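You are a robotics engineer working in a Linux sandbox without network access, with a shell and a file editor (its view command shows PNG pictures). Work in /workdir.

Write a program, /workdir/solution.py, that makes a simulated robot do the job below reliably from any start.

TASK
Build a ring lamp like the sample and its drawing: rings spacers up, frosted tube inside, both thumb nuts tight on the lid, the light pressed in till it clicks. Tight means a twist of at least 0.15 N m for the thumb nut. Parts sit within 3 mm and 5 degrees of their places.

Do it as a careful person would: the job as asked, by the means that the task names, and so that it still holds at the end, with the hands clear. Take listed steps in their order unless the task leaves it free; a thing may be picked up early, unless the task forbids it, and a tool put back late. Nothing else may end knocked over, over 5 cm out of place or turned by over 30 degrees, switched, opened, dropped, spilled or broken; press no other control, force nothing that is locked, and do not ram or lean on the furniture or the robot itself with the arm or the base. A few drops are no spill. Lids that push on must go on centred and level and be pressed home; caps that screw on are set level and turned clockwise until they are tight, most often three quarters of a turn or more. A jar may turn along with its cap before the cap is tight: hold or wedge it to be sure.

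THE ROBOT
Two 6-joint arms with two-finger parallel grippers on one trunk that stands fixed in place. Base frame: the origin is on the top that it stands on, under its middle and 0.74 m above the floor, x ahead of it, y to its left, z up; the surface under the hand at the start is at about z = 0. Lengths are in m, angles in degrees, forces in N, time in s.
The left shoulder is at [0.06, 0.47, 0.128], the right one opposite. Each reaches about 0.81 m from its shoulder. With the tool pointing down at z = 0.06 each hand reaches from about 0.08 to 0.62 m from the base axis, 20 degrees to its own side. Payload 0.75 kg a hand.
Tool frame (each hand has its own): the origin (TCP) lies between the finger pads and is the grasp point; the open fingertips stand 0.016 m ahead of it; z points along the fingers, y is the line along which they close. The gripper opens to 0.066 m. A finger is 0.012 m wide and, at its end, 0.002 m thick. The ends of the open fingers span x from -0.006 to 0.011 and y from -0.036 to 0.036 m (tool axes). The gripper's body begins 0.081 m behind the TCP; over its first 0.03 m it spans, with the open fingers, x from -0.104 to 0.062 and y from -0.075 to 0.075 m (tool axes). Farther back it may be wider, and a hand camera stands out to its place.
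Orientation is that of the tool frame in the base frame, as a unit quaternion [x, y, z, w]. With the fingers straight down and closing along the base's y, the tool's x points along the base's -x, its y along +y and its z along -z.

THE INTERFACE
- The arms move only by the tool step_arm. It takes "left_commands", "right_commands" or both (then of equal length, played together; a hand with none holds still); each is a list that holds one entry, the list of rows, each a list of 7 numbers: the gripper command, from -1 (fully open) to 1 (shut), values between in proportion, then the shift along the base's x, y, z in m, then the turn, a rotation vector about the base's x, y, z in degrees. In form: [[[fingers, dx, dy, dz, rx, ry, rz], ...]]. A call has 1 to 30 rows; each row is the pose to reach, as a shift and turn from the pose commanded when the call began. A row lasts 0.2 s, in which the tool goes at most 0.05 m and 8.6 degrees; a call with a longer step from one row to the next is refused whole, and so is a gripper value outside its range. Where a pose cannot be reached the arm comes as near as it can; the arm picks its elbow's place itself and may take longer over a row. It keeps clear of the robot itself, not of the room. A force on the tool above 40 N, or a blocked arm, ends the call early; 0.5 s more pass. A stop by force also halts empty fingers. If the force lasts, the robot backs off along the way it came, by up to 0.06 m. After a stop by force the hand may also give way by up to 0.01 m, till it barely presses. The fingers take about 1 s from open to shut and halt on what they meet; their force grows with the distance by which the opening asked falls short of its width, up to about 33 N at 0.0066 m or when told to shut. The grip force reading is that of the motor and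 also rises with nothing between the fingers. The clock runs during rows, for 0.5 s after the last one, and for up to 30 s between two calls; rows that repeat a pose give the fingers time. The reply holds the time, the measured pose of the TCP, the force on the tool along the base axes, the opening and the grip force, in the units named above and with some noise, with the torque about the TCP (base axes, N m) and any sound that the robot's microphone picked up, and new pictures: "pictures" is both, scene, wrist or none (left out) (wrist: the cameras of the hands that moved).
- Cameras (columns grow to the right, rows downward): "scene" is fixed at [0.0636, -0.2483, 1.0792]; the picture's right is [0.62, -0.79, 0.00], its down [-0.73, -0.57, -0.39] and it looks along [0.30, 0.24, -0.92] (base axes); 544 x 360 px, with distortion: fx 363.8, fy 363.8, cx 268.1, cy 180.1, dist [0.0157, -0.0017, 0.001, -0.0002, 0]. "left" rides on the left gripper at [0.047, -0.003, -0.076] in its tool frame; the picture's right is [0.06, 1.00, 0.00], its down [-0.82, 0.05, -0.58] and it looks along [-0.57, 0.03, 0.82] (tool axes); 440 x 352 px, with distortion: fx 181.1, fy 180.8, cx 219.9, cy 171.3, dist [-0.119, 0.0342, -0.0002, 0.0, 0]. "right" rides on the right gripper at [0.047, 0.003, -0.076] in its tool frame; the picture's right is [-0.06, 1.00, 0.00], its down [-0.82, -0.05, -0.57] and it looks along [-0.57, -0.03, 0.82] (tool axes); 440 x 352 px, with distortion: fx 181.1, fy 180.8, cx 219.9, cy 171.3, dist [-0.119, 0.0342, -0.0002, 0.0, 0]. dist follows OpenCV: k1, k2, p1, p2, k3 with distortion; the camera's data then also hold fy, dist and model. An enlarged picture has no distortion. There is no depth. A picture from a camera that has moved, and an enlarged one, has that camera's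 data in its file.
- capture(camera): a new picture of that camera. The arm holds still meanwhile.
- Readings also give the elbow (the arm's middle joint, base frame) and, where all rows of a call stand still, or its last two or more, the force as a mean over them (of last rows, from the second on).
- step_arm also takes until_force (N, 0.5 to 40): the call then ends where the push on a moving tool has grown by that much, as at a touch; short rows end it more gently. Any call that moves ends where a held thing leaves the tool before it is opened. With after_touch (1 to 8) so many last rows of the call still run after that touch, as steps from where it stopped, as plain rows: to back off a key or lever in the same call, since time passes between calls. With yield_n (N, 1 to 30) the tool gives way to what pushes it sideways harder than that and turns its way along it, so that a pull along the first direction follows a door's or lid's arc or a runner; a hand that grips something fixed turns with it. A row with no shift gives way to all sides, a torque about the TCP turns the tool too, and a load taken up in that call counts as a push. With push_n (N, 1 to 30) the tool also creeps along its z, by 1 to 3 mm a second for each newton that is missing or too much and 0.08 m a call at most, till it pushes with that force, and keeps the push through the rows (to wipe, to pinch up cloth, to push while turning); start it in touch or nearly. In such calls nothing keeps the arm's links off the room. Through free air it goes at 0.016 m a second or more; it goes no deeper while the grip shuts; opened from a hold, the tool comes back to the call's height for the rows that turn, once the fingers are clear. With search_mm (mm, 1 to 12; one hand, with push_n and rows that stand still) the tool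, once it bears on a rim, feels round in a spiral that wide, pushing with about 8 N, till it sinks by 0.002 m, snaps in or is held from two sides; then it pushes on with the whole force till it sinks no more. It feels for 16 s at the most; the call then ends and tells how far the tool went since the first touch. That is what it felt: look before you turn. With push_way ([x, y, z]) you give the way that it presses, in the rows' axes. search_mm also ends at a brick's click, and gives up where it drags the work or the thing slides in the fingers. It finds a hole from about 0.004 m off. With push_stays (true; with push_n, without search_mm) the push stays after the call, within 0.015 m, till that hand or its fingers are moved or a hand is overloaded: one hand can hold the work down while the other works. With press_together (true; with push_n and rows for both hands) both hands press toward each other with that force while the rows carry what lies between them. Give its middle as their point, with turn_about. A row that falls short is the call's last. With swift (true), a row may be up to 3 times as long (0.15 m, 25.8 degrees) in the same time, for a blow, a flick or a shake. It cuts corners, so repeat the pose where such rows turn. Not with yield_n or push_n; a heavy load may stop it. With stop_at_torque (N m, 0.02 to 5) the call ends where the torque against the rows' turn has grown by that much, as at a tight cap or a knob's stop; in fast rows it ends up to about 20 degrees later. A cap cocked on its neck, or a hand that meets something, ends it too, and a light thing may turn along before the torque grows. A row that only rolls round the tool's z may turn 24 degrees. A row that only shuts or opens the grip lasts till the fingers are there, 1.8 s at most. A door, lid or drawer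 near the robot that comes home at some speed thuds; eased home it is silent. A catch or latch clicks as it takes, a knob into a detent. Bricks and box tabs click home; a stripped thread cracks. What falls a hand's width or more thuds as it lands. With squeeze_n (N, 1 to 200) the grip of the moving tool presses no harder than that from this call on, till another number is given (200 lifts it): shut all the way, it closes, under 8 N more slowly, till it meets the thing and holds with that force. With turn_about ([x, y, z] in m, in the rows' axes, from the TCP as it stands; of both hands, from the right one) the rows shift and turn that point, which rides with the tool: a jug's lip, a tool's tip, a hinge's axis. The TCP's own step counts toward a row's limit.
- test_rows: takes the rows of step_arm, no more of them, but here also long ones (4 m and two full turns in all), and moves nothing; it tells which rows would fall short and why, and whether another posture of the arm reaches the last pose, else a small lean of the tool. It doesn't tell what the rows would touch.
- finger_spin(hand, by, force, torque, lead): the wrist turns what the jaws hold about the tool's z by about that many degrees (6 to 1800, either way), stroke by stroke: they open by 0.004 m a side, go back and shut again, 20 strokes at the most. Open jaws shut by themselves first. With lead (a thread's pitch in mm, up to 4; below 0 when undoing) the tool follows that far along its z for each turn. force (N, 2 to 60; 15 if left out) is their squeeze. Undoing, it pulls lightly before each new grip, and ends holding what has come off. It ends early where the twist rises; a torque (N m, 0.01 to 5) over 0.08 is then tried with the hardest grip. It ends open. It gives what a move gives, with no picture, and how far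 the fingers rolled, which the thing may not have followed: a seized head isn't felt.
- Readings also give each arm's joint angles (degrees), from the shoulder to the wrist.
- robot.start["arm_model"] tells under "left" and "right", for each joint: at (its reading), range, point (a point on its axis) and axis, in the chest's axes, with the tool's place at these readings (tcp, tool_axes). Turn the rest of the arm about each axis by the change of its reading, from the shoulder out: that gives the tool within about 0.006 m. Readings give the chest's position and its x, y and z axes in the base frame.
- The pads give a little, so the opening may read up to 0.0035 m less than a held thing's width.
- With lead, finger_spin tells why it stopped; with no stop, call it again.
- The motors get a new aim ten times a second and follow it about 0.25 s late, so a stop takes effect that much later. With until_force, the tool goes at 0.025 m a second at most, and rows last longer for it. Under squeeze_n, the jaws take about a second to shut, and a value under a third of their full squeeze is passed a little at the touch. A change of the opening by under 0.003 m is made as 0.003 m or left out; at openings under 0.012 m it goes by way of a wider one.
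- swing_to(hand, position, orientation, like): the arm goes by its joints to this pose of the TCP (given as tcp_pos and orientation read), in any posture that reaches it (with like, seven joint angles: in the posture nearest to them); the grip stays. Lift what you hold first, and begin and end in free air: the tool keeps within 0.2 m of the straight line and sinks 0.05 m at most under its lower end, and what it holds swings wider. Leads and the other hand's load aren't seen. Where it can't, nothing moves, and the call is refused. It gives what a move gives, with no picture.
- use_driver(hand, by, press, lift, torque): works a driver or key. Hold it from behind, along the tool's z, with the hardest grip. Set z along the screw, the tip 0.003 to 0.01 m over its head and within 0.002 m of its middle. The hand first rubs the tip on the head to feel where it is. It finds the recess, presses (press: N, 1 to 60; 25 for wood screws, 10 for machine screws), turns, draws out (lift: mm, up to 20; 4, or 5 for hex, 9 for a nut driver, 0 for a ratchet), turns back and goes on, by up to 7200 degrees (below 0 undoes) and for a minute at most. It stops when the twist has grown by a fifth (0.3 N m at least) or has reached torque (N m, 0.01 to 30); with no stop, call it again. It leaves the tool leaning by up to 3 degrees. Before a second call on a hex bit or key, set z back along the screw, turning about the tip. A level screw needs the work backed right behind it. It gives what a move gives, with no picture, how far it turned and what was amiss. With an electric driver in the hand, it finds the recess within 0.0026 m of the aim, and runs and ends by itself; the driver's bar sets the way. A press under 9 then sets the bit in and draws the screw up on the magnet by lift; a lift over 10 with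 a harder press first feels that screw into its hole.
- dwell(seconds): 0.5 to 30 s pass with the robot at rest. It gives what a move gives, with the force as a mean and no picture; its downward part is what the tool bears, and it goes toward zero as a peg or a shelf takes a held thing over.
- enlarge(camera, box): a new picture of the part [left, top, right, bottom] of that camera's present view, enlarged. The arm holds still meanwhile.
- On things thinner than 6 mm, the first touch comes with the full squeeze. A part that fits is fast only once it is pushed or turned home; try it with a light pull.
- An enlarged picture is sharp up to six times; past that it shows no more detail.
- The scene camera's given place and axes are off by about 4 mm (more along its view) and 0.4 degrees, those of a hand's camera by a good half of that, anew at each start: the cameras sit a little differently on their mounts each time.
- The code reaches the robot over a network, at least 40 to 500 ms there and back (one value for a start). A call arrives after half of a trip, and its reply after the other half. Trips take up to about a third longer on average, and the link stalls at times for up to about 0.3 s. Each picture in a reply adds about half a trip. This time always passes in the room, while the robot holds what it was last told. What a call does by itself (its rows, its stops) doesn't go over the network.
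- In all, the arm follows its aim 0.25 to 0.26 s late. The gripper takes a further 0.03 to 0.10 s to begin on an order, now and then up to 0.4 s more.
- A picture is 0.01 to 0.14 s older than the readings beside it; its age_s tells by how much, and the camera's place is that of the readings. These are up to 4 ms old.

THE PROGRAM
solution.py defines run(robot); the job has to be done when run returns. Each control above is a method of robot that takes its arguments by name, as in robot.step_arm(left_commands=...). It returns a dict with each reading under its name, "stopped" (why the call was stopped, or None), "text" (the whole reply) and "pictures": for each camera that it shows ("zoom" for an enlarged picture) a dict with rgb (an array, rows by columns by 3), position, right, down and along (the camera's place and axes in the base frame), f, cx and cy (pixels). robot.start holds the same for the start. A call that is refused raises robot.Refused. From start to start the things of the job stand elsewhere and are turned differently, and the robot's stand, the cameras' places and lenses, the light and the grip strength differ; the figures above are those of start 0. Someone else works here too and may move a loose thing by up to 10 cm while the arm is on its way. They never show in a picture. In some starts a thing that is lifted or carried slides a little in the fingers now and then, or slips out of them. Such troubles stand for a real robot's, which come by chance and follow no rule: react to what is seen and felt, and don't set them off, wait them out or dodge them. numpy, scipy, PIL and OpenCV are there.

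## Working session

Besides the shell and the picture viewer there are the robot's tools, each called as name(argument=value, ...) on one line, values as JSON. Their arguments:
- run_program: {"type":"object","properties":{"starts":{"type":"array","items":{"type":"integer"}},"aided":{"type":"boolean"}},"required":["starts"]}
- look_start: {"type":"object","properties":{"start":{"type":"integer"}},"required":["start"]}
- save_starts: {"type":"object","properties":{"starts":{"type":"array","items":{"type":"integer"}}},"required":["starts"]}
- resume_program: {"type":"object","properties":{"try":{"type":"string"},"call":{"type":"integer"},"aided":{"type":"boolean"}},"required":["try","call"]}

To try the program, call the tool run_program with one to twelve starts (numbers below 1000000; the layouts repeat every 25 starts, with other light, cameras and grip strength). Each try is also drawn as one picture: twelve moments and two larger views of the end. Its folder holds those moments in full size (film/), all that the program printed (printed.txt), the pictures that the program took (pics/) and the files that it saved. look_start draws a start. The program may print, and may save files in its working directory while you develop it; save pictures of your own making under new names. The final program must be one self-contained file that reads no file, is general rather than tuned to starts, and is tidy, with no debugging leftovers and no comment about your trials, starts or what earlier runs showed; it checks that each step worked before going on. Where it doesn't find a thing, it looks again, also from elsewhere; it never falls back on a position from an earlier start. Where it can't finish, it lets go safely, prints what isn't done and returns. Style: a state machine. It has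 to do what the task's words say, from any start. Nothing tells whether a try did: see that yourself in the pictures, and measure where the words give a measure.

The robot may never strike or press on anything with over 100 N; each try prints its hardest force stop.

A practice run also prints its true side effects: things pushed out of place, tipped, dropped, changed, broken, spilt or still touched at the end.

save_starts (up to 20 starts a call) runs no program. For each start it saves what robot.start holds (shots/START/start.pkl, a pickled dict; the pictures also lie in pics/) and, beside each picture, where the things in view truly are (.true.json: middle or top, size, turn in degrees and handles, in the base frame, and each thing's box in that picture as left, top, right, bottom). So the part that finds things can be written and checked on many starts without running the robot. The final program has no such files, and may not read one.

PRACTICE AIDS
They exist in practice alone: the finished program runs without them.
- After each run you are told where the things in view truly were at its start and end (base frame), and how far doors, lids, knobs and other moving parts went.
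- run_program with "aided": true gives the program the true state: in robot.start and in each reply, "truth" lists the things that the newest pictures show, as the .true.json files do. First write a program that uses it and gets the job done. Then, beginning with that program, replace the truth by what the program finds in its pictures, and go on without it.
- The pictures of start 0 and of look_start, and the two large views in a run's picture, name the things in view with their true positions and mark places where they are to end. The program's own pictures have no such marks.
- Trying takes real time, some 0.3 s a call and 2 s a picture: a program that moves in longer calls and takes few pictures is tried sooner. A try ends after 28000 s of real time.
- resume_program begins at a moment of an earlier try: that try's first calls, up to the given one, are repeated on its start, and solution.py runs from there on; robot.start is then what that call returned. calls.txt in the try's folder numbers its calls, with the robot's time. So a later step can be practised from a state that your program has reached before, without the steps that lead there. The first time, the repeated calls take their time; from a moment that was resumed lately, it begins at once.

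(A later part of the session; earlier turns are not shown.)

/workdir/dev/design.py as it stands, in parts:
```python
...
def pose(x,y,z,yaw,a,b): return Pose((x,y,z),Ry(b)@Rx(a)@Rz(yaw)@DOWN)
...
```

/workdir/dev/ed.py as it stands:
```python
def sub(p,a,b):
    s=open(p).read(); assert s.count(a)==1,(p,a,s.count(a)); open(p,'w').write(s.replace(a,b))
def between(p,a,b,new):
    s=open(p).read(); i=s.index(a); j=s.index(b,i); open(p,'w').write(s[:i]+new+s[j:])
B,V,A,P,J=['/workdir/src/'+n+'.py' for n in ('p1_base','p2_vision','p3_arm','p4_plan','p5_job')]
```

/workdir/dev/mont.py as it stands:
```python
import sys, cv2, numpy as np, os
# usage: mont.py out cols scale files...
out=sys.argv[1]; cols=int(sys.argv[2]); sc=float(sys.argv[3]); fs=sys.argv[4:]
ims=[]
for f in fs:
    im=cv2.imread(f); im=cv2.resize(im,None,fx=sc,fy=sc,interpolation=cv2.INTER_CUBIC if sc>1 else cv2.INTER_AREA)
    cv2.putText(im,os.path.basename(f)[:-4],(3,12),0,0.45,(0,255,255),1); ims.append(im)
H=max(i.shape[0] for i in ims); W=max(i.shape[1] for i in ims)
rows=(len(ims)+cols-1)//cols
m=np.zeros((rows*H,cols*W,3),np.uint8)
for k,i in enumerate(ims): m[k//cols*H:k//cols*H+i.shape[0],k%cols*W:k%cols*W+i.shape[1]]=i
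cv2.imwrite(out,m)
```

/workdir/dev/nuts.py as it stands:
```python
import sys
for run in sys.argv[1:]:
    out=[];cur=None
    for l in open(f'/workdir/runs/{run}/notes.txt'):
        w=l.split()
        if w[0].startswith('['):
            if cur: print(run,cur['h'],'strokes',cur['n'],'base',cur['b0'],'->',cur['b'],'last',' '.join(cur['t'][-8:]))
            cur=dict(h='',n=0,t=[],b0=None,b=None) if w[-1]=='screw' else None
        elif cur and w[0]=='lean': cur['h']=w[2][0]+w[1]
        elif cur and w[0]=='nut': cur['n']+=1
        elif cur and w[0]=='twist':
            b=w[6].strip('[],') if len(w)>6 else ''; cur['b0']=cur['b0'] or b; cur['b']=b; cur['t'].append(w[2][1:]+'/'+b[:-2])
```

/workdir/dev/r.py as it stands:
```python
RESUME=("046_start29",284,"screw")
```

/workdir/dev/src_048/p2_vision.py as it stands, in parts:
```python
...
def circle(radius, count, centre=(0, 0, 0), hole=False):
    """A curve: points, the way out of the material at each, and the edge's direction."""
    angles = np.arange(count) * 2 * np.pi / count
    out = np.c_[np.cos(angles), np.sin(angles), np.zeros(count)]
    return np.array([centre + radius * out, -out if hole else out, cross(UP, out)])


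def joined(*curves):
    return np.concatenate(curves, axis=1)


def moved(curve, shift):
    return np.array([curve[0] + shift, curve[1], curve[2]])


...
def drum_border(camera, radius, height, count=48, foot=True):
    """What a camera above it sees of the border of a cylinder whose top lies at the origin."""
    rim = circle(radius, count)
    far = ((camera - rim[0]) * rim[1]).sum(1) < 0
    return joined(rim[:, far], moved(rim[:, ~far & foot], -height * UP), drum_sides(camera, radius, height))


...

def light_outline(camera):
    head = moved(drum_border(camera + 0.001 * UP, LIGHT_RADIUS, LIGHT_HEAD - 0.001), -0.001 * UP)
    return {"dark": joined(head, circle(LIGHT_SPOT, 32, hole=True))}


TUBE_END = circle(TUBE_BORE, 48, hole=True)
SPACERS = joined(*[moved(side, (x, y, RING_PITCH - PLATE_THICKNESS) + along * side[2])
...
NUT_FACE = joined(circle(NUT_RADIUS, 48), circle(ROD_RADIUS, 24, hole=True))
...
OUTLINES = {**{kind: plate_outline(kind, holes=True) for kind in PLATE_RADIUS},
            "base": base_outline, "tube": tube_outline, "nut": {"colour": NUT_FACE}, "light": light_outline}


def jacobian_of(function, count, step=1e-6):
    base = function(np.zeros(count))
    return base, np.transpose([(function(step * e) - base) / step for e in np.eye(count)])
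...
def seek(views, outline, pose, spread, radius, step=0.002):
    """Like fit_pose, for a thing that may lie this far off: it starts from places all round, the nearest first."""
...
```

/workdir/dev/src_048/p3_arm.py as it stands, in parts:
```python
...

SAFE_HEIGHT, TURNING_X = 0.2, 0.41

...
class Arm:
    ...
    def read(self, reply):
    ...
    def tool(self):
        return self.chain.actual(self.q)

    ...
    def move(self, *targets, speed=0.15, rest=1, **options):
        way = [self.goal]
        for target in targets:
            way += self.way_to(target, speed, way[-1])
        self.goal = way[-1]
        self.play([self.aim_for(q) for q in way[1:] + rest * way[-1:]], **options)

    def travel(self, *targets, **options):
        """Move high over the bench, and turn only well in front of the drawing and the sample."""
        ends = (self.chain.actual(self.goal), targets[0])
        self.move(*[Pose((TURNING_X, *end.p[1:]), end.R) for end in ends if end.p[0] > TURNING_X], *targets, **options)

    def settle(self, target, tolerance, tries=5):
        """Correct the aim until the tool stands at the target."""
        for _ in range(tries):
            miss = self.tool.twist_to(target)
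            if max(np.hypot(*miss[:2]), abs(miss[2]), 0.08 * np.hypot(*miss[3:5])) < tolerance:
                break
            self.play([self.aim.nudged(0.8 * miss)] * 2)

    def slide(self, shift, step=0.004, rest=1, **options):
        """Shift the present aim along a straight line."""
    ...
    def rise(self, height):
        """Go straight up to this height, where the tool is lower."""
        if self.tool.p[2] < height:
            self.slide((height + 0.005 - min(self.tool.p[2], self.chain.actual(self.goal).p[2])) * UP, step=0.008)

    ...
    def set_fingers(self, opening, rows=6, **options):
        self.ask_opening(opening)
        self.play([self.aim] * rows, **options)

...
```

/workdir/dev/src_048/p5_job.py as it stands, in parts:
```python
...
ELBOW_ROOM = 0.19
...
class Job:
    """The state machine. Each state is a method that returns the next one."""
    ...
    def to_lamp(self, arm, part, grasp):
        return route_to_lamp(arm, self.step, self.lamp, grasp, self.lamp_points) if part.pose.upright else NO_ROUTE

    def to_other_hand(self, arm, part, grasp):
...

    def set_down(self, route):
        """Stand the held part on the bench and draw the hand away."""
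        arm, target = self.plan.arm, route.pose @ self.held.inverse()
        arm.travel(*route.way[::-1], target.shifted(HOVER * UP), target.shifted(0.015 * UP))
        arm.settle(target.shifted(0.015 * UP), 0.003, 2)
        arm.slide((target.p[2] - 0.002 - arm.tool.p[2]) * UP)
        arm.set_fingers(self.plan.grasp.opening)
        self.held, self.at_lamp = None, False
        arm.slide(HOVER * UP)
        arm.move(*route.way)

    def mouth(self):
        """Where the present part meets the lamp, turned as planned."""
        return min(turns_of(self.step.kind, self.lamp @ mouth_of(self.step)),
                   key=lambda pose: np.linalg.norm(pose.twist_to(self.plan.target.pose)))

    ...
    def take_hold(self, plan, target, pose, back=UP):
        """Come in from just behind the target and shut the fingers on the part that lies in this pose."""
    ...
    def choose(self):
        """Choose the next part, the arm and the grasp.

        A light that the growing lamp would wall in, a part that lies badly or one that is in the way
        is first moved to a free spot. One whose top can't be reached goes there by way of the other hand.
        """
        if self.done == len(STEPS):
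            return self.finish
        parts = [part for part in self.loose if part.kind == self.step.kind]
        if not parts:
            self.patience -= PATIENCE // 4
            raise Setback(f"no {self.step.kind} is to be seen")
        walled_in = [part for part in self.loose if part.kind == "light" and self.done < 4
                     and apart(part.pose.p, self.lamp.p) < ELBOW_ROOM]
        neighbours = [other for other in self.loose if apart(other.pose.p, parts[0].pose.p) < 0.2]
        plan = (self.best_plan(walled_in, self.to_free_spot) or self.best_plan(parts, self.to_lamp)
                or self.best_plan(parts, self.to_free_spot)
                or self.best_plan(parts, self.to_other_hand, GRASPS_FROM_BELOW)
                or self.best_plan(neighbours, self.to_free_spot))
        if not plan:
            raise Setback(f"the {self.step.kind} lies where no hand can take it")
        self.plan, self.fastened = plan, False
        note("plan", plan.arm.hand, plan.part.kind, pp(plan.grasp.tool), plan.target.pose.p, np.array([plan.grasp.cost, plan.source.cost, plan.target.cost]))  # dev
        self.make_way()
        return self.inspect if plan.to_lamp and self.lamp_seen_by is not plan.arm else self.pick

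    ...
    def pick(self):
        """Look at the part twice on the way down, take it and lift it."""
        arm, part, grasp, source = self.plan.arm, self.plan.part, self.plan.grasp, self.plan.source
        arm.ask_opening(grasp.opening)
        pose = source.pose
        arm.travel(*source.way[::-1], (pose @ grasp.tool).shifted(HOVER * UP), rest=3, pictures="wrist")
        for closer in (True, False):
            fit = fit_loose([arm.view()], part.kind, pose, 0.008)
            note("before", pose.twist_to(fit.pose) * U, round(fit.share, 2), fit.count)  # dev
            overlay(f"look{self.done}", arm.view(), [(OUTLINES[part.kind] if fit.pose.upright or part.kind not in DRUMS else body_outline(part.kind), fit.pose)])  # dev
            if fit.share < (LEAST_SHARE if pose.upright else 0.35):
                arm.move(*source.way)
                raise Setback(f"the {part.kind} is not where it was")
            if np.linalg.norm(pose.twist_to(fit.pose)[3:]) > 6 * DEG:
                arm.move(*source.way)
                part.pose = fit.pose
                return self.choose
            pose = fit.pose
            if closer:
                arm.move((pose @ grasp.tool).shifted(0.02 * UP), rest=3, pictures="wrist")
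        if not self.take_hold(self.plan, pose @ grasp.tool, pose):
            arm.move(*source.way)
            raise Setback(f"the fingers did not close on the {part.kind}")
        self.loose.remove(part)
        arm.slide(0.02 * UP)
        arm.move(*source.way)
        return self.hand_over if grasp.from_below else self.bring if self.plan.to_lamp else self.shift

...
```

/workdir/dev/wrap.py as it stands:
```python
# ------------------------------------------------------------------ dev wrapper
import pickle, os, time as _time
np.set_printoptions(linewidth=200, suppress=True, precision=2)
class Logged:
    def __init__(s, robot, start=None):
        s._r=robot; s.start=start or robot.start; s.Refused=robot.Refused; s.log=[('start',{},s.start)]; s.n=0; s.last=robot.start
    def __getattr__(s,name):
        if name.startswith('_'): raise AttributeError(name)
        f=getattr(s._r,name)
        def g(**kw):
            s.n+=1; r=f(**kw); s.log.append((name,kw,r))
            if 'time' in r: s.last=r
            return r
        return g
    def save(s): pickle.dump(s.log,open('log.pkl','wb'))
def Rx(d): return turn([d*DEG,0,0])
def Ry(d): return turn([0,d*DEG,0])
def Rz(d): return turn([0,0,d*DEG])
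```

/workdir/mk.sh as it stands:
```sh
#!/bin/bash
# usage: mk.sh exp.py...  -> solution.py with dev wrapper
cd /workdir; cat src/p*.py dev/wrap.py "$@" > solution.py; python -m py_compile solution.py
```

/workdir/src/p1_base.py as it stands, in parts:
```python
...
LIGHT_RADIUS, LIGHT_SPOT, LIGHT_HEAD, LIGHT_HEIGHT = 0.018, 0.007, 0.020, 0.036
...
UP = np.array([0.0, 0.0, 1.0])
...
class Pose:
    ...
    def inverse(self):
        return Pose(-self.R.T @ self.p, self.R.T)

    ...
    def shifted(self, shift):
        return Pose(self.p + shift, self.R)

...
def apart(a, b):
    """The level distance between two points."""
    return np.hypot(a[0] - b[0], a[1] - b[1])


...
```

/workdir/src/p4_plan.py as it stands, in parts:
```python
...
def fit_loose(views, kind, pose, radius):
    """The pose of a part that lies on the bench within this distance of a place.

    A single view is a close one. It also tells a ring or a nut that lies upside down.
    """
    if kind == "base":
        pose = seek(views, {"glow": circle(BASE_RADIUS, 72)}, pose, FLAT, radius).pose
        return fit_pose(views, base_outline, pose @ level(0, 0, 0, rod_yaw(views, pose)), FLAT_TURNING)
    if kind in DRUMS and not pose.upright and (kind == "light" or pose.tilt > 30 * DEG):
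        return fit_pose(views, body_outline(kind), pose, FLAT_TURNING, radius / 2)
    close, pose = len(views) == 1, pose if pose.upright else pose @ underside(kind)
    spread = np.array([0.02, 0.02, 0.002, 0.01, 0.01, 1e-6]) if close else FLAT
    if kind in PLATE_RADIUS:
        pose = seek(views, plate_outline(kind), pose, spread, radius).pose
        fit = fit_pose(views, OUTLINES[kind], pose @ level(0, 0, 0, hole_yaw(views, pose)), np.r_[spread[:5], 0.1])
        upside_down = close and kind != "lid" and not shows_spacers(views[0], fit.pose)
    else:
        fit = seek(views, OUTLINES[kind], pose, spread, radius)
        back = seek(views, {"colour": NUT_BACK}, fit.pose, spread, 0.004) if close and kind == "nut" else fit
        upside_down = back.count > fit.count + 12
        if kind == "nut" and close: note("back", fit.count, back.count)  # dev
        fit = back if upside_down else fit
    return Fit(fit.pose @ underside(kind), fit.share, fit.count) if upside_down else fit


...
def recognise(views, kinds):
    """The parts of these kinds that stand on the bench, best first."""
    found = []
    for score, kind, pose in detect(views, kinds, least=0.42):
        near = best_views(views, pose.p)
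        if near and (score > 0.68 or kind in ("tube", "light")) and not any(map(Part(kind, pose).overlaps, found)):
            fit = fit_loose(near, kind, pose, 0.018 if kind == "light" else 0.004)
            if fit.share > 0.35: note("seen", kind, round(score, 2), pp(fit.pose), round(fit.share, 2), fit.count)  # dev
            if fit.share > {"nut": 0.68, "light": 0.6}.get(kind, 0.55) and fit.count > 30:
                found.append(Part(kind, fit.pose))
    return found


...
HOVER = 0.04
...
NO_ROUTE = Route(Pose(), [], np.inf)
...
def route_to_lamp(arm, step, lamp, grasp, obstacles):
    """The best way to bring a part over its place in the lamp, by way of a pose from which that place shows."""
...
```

```bash
cd /workdir; grep -h "^    plan" runs/04[268]_*/notes.txt | sed -E 's/plan (\w+) (\w+) .*\[([^]]*)\] \[([^]]*)\]$/\2 \3 \4/' | awk '$4>0.1{ if($5>m[$1]) m[$1]=$5; if($5>1.6) print} END{for(k in m) print k,m[k]}'; cat > /tmp/e.py <<'EOF'
exec(open('/workdir/dev/ed.py').read())
between(V,'def light_outline(','TUBE_END = ','''def light_head(camera):
    return moved(drum_border(camera + 0.001 * UP, LIGHT_RADIUS, LIGHT_HEAD - 0.001), -0.001 * UP)


LIGHT_FACE = circle(LIGHT_SPOT, 32, hole=True)
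''')
sub(V,'''            "base": base_outline, "tube": tube_outline, "nut": {"colour": NUT_FACE}, "light": light_outline}
''','''            "base": base_outline, "tube": tube_outline, "nut": {"colour": NUT_FACE},
            "light": lambda camera: {"dark": joined(light_head(camera), LIGHT_FACE)}}
# In the drawing's shade the light is no darker than the mat.
BENCH_OUTLINES = {**OUTLINES, "light": lambda camera: {"colour": light_head(camera), "dark": LIGHT_FACE}}
''')
sub(P,'        fit = seek(views, OUTLINES[kind], pose, spread, radius)\n','        fit = seek(views, BENCH_OUTLINES[kind], pose, spread, radius)\n')
sub(P,'{"nut": 0.68, "light": 0.6}.get(kind, 0.55) and fit.count > 30:','{"nut": 0.68, "light": 0.5}.get(kind, 0.55) and fit.count > (60 if kind == "light" else 30):')
sub(A,'''        """Go straight up to this height, where the tool is lower."""
''','''        """Go straight up to this height, where the tool is lower. From under the drawing it backs out first."""
        if self.tool.p[0] > FAR_X:
            self.slide(-0.07 * self.tool.R[:, 2])
''')
sub(A,'SAFE_HEIGHT, TURNING_X = 0.2, 0.41','SAFE_HEIGHT, TURNING_X, FAR_X = 0.2, 0.41, 0.51')
between(J,'    def set_down(','    def mouth(','''    def set_down(self, route):
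        """Stand the held part on the bench and draw the hand away."""
        arm, target, back = self.plan.arm, route.pose @ self.held.inverse(), route.back
        arm.travel(*route.way[::-1], target.shifted(HOVER * back), target.shifted(0.015 * back))
        arm.settle(target.shifted(0.015 * back), 0.003, 2)
        arm.slide((target.p[2] - 0.002 - arm.tool.p[2]) / back[2] * back)
        arm.set_fingers(self.plan.grasp.opening)
        self.held, self.at_lamp = None, False
        arm.slide(HOVER * back)
        arm.move(*route.way)

''')
sub(J,'(pose @ grasp.tool).shifted(HOVER * UP), rest=3','(pose @ grasp.tool).shifted(HOVER * source.back), rest=3')
sub(J,'(pose @ grasp.tool).shifted(0.02 * UP), rest=3','(pose @ grasp.tool).shifted(0.02 * source.back), rest=3')
sub(J,'if not self.take_hold(self.plan, pose @ grasp.tool, pose):','if not self.take_hold(self.plan, pose @ grasp.tool, pose, source.back):')
sub(J,'''        self.loose.remove(part)
        arm.slide(0.02 * UP)''','''        self.loose.remove(part)
        arm.slide(0.02 * source.back)''')
sub(J,'''        return route_to_lamp(arm, self.step, self.lamp, grasp, self.lamp_points) if part.pose.upright else NO_ROUTE
''','''        if not part.pose.upright or grasp.cost > 3.9:
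            return NO_ROUTE
        return route_to_lamp(arm, self.step, self.lamp, grasp, self.lamp_points)
''')
sub(J,'''                     and apart(part.pose.p, self.lamp.p) < ELBOW_ROOM]''','''                     and (apart(part.pose.p, self.lamp.p) < ELBOW_ROOM or part.pose.p[0] > FAR_X)]''')
EOF
python /tmp/e.py; echo 'RESUME=("048_start34",93,"search")' > dev/r.py; cat >> dev/r.py <<'EOF'
_choose=Job.choose
def choose(self):
    if self.done==1: return None
    return _choose(self)
Job.choose=choose
EOF
./mk.sh dev/x2.py dev/r.py; ls runs/048_start34 | grep ck_00
```

```text
    nut  0.36 -0.03  0.17 1.78 0.33 0.5 
    nut 0.36 0.05 0.17 1.78 0.16 0.88
    nut 0.36 0.05 0.17 2.78 0.09 0.7 
    nut 0.36 0.05 0.17 2.78 0.19 0.66
    nut  0.35 -0.    0.17 1.78 0.44 0.58
    nut 0.25 0.   0.3  7.11 0.5  0.07
    light 0.37 0.04 0.18 1.78 0.   1.15
    nut  0.36 -0.03  0.17 1.78 0.39 0.5 
    nut 0.36 0.   0.17 1.78 0.24 0.61
    light 0.36 0.04 0.18 1.78 0.   0.88
    nut  0.34 -0.01  0.17 1.78 0.69 0.51
    nut  0.34 -0.01  0.17 1.78 0.53 0.51
    nut  0.33 -0.01  0.17 1.78 0.2  0.61
light 1.78
small 0.25
nut 7.11
lid 0.25
widest 0.25
large 1.
tube 0.11
medium 1.
ck_0042.pkl
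ck_0046.pkl
ck_0093.pkl
```

resume_program(try="048_start34", call=93, aided=true)

```text
start 34: the program ran to its end; ended at 737 s after 77 calls; force stops 0; side effects: none; picture: runs/049_start34/film.png
truly, at the start (base frame, m): lamp base middle [0.351, 0.009, 0.078], turned -82.0 degrees; frosted tube middle [0.345, -0.435, 0.055], turned -96.0 degrees; lamp lid middle [0.394, 0.473, 0.005], turned -2.0 degrees; small lamp ring middle [0.26, -0.132, 0.007], turned -63.0 degrees; medium lamp ring middle [0.256, 0.33, 0.007], turned -127.0 degrees; large lamp ring middle [0.485, -0.155, 0.007], turned -61.0 degrees; widest lamp ring middle [0.494, 0.191, 0.007], turned -10.0 degrees; widest lamp ring middle [0.212, -0.322, 0.007], turned -114.0 degrees; large lamp ring middle [0.432, 0.368, 0.007], turned -9.0 degrees; medium lamp ring middle [0.464, -0.335, 0.007], turned -83.0 degrees; small lamp ring middle [0.246, 0.18, 0.007], turned -155.0 degrees; thumb nut middle [0.191, 0.058, 0.008], turned -77.0 degrees; thumb nut middle [0.249, 0.021, 0.008], turned -114.0 degrees; lamp light middle [0.477, 0.047, 0.018], turned -81.0 degrees
truly, at the end (base frame, m): lamp base middle [0.351, 0.009, 0.078], turned -82.0 degrees; frosted tube middle [0.345, -0.435, 0.055], turned -96.0 degrees; lamp lid middle [0.394, 0.473, 0.005], turned -2.0 degrees; small lamp ring middle [0.351, 0.009, 0.033], turned -83.0 degrees; medium lamp ring middle [0.256, 0.33, 0.007], turned -127.0 degrees; large lamp ring middle [0.485, -0.155, 0.007], turned -61.0 degrees; widest lamp ring middle [0.494, 0.191, 0.007], turned -10.0 degrees; widest lamp ring middle [0.212, -0.322, 0.007], turned -114.0 degrees; large lamp ring middle [0.432, 0.368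, 0.007], turned -9.0 degrees; medium lamp ring middle [0.464, -0.335, 0.007], turned -83.0 degrees; small lamp ring middle [0.246, 0.18, 0.007], turned -155.0 degrees; thumb nut middle [0.191, 0.058, 0.008], turned -77.0 degrees; thumb nut middle [0.249, 0.021, 0.008], turned -114.0 degrees; lamp light middle [0.162, 0.237, 0.018], turned -43.0 degrees
Not done: these parts are not in place: medium, large, widest, widest, large, medium, small, tube, lid, nut, nut, light
cpu 68
```

```bash
cd /workdir; grep -vE "seen (small|medium|large|widest|lid|nut|tube|base)|stroke" runs/049_start34/notes.txt | cut -c1-170; ls runs/049_start34 | grep jpg
```

```text
[93] t=419 step 0 search
    seen light 0.59 [562.22  81.67  36.  ] [-0. -0. -0.] 0.65 259
[133] t=596 step 0 choose
    plan left light [ 0.   -5.12 -2.91] [-94.15  94.15  49.01] [0.16 0.24 0.04] [13.44  3.16  0.36]
[133] t=596 step 0 pick
    before [-0.89  0.63  0.52 -0.07 -0.24 -0.  ] 0.66 61
    before [-0.49  0.31 -0.02 -0.2  -0.25  0.  ] 0.58 53
    opening 0.0343 0.036 [ 1.25 -0.75  2.2  -0.1  -0.37 -0.31]
[142] t=647 step 0 shift
    in hand [ 1.93  0.4   1.01 -0.   -0.    0.  ] 0.46 33
[148] t=664 step 0 choose
    plan right small [36.35 -2.08  8.8 ] [-122.05  122.05   10.68] [0.35 0.01 0.17] [0.25 0.02 0.05]
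[150] t=675 step 0 inspect
    lamp [-0.15 -0.02  0.    0.   -0.   -0.01] 0.7 393 [([0.351, 0.009, 0.078], -82.0, 0)] -82.0
[152] t=686 step 0 pick
    before [ 0.09  0.01  0.25  0.11 -0.16  0.05] 0.86 116
    before [ 0.04  0.41 -0.21  0.02  0.16  0.03] 0.81 104
    opening 0.0196 0.021 [ 1.15 -1.    0.01 -0.18 -0.17 -0.28]
[161] t=704 step 0 bring
    in hand [ 0.08 -0.1   0.39  0.61 -0.95 -0.44] 0.81 81
[162] t=708 step 0 thread
    in hand [ 0.01  0.01 -0.23  0.21  0.3   0.39] 0.65 65
[168] t=726 step 0 check
    lamp [ 0.6   0.32 -0.   -0.    0.    0.45] 0.7 304 [([0.351, 0.009, 0.078], -82.0, 0)] -81.6
    placed [ 0.02  0.02 -1.54 -0.04 -0.13  0.  ] 0.92 94
[170] t=737 step 1 choose
o0135_look0.jpg
o0136_look0.jpg
o0143_held0.jpg
o0152_lamp0_0.jpg
o0152_lamp0_1.jpg
o0153_look0.jpg
o0154_look0.jpg
o0162_held0.jpg
o0166_held0.jpg
o0170_lamp0_0.jpg
o0170_lamp0_1.jpg
o0170_placed0.jpg
```

```bash
cd /workdir; python dev/mont.py out/m.png 3 0.7 runs/049_start34/o0135_look0.jpg runs/049_start34/o0136_look0.jpg runs/049_start34/o0143_held0.jpg; grep -B8 -A12 "not seen in the fingers" runs/048_start37/notes.txt runs/048_start38/notes.txt | cut -d- -f2- | grep -v seen\ [a-z]*\ [01] | cut -c1-180
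```

```text
[296] t=1006 step 10 pick
    back 57 56
    before [ 0.17  0.13 -1.18  0.1  -0.04  0.  ] 0.79 57
    back 62 41
    before [-0.06  0.23  0.64  0.04 -0.1   0.  ] 0.86 62
    opening 0.0215 0.0236 [ 0.24  0.36 -1.21  0.14  0.    0.07]
[304] t=1036 step 10 bring
    in hand [-0.03  0.77 -0.05 -0.    0.   -0.  ] 0.33 15
runs/048_start37/notes.txt:    SETBACK the nut is not seen in the fingers
[306] t=1045 step 10 recover
    in hand [-0.19  0.28  0.01  0.    0.    0.  ] 0.51 23
[319] t=1076 step 10 search
[359] t=1260 step 10 choose
    plan left nut [0.   3.85 3.3 ] [ 122.05 -122.05   10.68] [0.37 0.03 0.17] [0.44 0.   0.42]
[359] t=1260 step 10 inspect
    lamp [-0.07 -0.18  0.   -0.   -0.    0.24] 0.72 240 [([0.356, 0.005, 0.078], -102.0, 0)] -103.4
[361] t=1301 step 10 pick
    back 68 57
-
[69] t=280 step 0 bring
    in hand [-0.23  0.01 -0.   -0.14 -0.6   0.18] 0.64 63
[70] t=283 step 0 thread
    stroke 9.0 0 [-1.82 -1.21 13.02 -0.44 -0.27 -0.28] [0. 0. 0. 0. 0. 0.] [ 4.3 -6.8  3.1]
    stroke 9.0 14 [-0.89 -0.22 10.05 -0.08 -0.2  -0.03] [ 1.64  1.09 -3.62  0.39  0.25  0.25] [ 3.2 -4.9  2.8]
    stroke -7.0 0 [ 0.56 -1.37 -3.56 -0.23 -0.28  0.01] [ 2.17  1.22 -4.25  0.44  0.36  0.27] [ 0.5 -1.4  3. ]
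    stroke -87.0 0 [  0.52  -1.23 -81.66  -0.51  -0.08   0.02] [ 2.17  1.22 -4.25  0.44  0.36  0.27] [-0.6  0.5  3.2]
    in hand [-0.02 -0.3  -0.23  0.33 -0.16 -2.25] 0.39 39
runs/048_start38/notes.txt:    SETBACK the small is not seen in the fingers
[74] t=296 step 0 recover
    in hand [ 0.04 -0.07 -0.52  0.1  -0.15 -0.16] 0.69 68
[87] t=324 step 0 search
```

View /workdir/out/m.png

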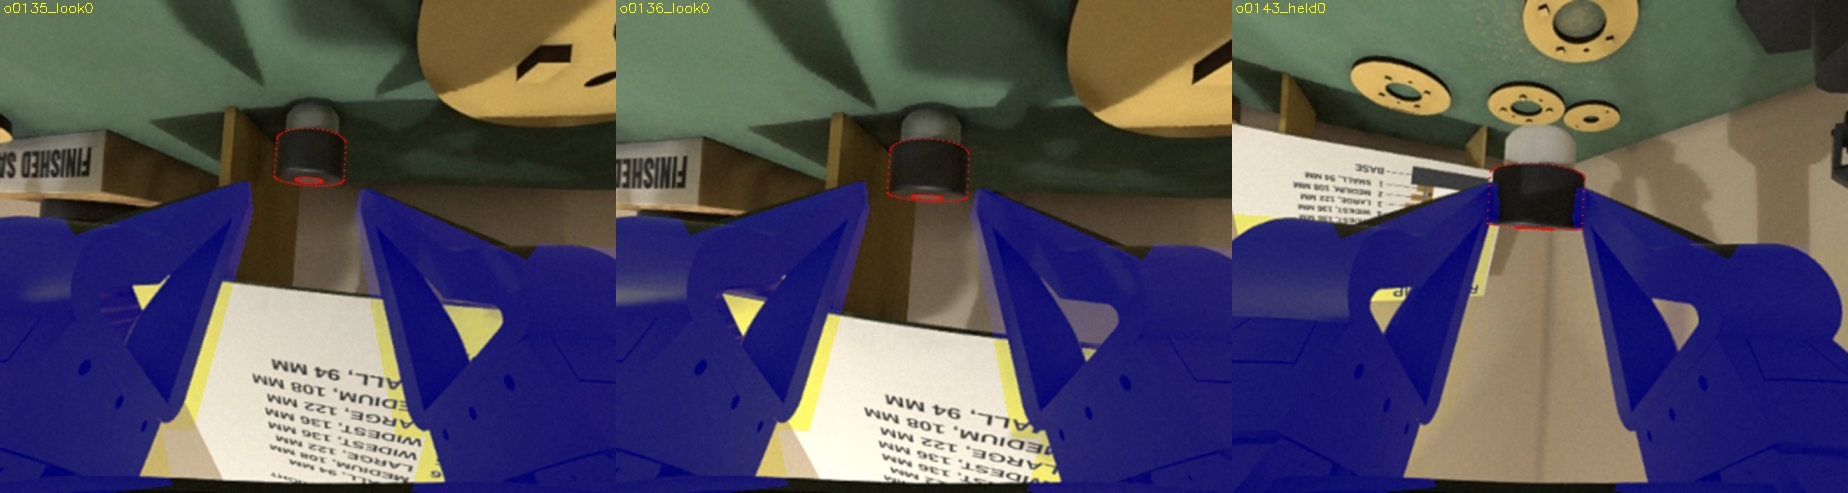

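```bash
cd /workdir; for d in runs/03[678]_* runs/04*; do awk -v d=$d '/^\[/{s=$4" "$5} /in hand/{ if ($(NF-1)<0.52) print substr(d,6), s, $0}' $d/notes.txt 2>/dev/null; done | sed -E 's/ +/ /g' | awk '{print $(NF-1), $0}' | sort -n | cut -d' ' -f2- | head -40; python dev/mont.py out/m.png 3 0.7 runs/048_start37/o0306_held10.jpg runs/048_start38/o0074_held0.jpg
```

```text
048_start37 10 bring in hand [-0.03 0.77 -0.05 -0. 0. -0. ] 0.33 15
048_start38 0 thread in hand [-0.02 -0.3 -0.23 0.33 -0.16 -2.25] 0.39 39
049_start34 0 shift in hand [ 1.93 0.4 1.01 -0. -0. 0. ] 0.46 33
037_start8 0 thread in hand [-0. -0.1 -0.01 0.08 -0.05 0.94] 0.47 46
046_start31 0 thread in hand [-0.1 0.39 0.41 0.14 0.61 -1.49] 0.47 47
048_start33 0 thread in hand [ 0.04 0.47 0.26 -0.58 0.71 -1.51] 0.47 47
042_start21 1 thread in hand [-0.19 0.03 0.28 0.11 0.12 1.21] 0.48 48
046_start25 1 thread in hand [ 0.04 0.04 -0.08 -0.16 0.26 2.58] 0.48 48
046_start31 1 thread in hand [ 0.04 -0.01 0.07 0.27 0.1 1.29] 0.48 48
037_start10 0 thread in hand [ 0.06 -0.03 -0.07 -0. -0.02 1.1 ] 0.49 48
042_start24 0 thread in hand [ 0.03 -0.25 -0.31 -0.13 -0.39 0.53] 0.49 48
037_start12 0 thread in hand [-0.02 -0.12 -0.32 -0.47 0.29 -0.69] 0.5 51
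037_start17 6 thread in hand [-0.07 -0.11 -0.14 -0.12 -0.55 0.57] 0.5 50
046_start25 0 thread in hand [0.09 0.09 0.19 0.12 0.46 1.91] 0.5 50
048_start38 12 bring in hand [ 0.1 -0.66 -0.1 -0. -0. -0. ] 0.5 34
038_start17 2 thread in hand [ 0.07 0.09 0.08 0.04 0.46 -2.08] 0.51 44
048_start37 10 recover in hand [-0.19 0.28 0.01 0. 0. 0. ] 0.51 23
```

View /workdir/out/m.png

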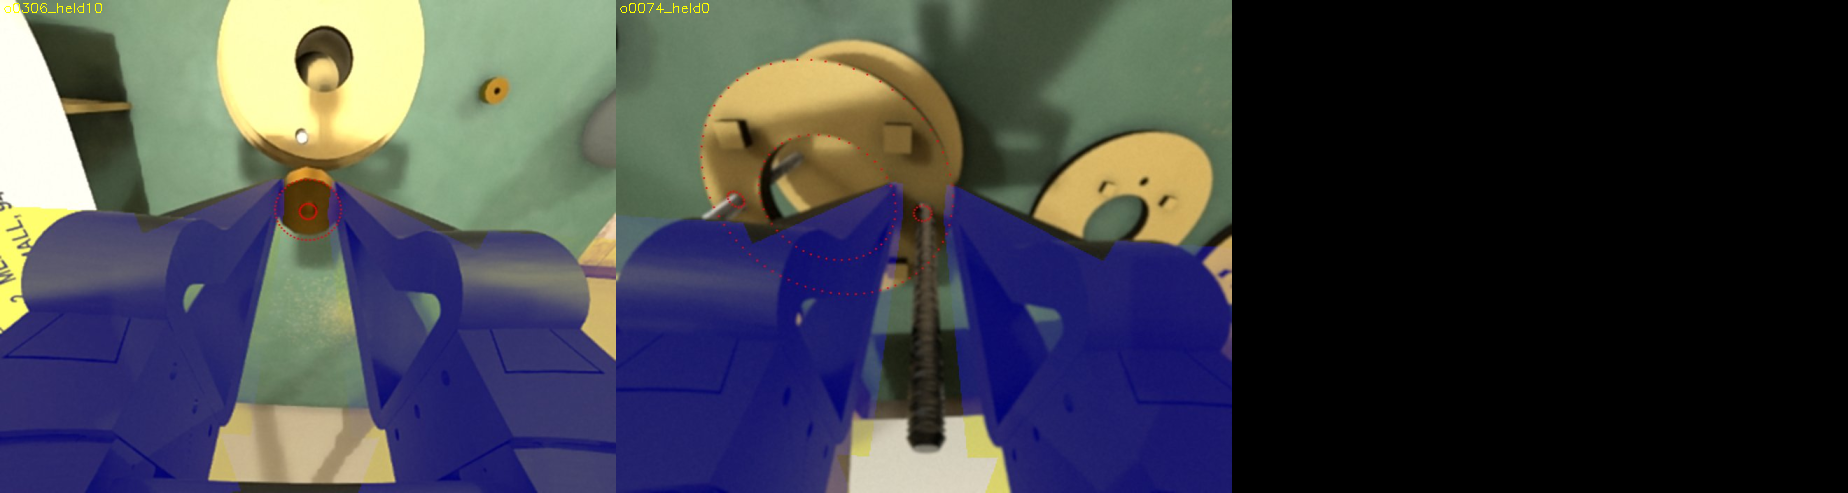

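```bash
cd /workdir; ls; wc -l src/*; cat mk.sh mkfinal.sh; cat dev/sum.sh
```

```text
__pycache__
dev
mk.sh
mkfinal.sh
out
pics
runs
shots
solution.py
src
start0
  224 src/p1_base.py
  540 src/p2_vision.py
  165 src/p3_arm.py
  407 src/p4_plan.py
  614 src/p5_job.py
 1950 total
#!/bin/bash
# usage: mk.sh exp.py...  -> solution.py with dev wrapper
cd /workdir; cat src/p*.py dev/wrap.py "$@" > solution.py; python -m py_compile solution.py
#!/bin/bash
# the clean program -> solution.py
cd /workdir; { cat src/p*.py | grep -v '# dev$'; printf '\n\ndef run(robot):\n    Job(robot).run()\n'; } | python -c "
import sys,re
s=re.sub(r'\n{4,}','\n\n\n',sys.stdin.read()); open('solution.py','w').write(s)"; python -m py_compile solution.py && awk 'length>120{print FILENAME": "FNR": "length}' solution.py; python -m pyflakes solution.py 2>/dev/null; wc -l solution.py
#!/bin/bash
cd /workdir; for d in runs/$1_start*; do echo "== $d $(grep '^\[' $d/notes.txt | tail -1)"; awk '/^\[/{k=$4" "$5} /stroke/{c[k]++} END{for(x in c) if(c[x]>(x~/sink/?26:7)) printf "%s:%d  ",x,c[x]}' $d/notes.txt; grep -E "SETBACK|reseat" $d/notes.txt | tr '\n' ';'; echo; python dev/nuts.py ${d#runs/} | cut -d' ' -f2-; done
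```

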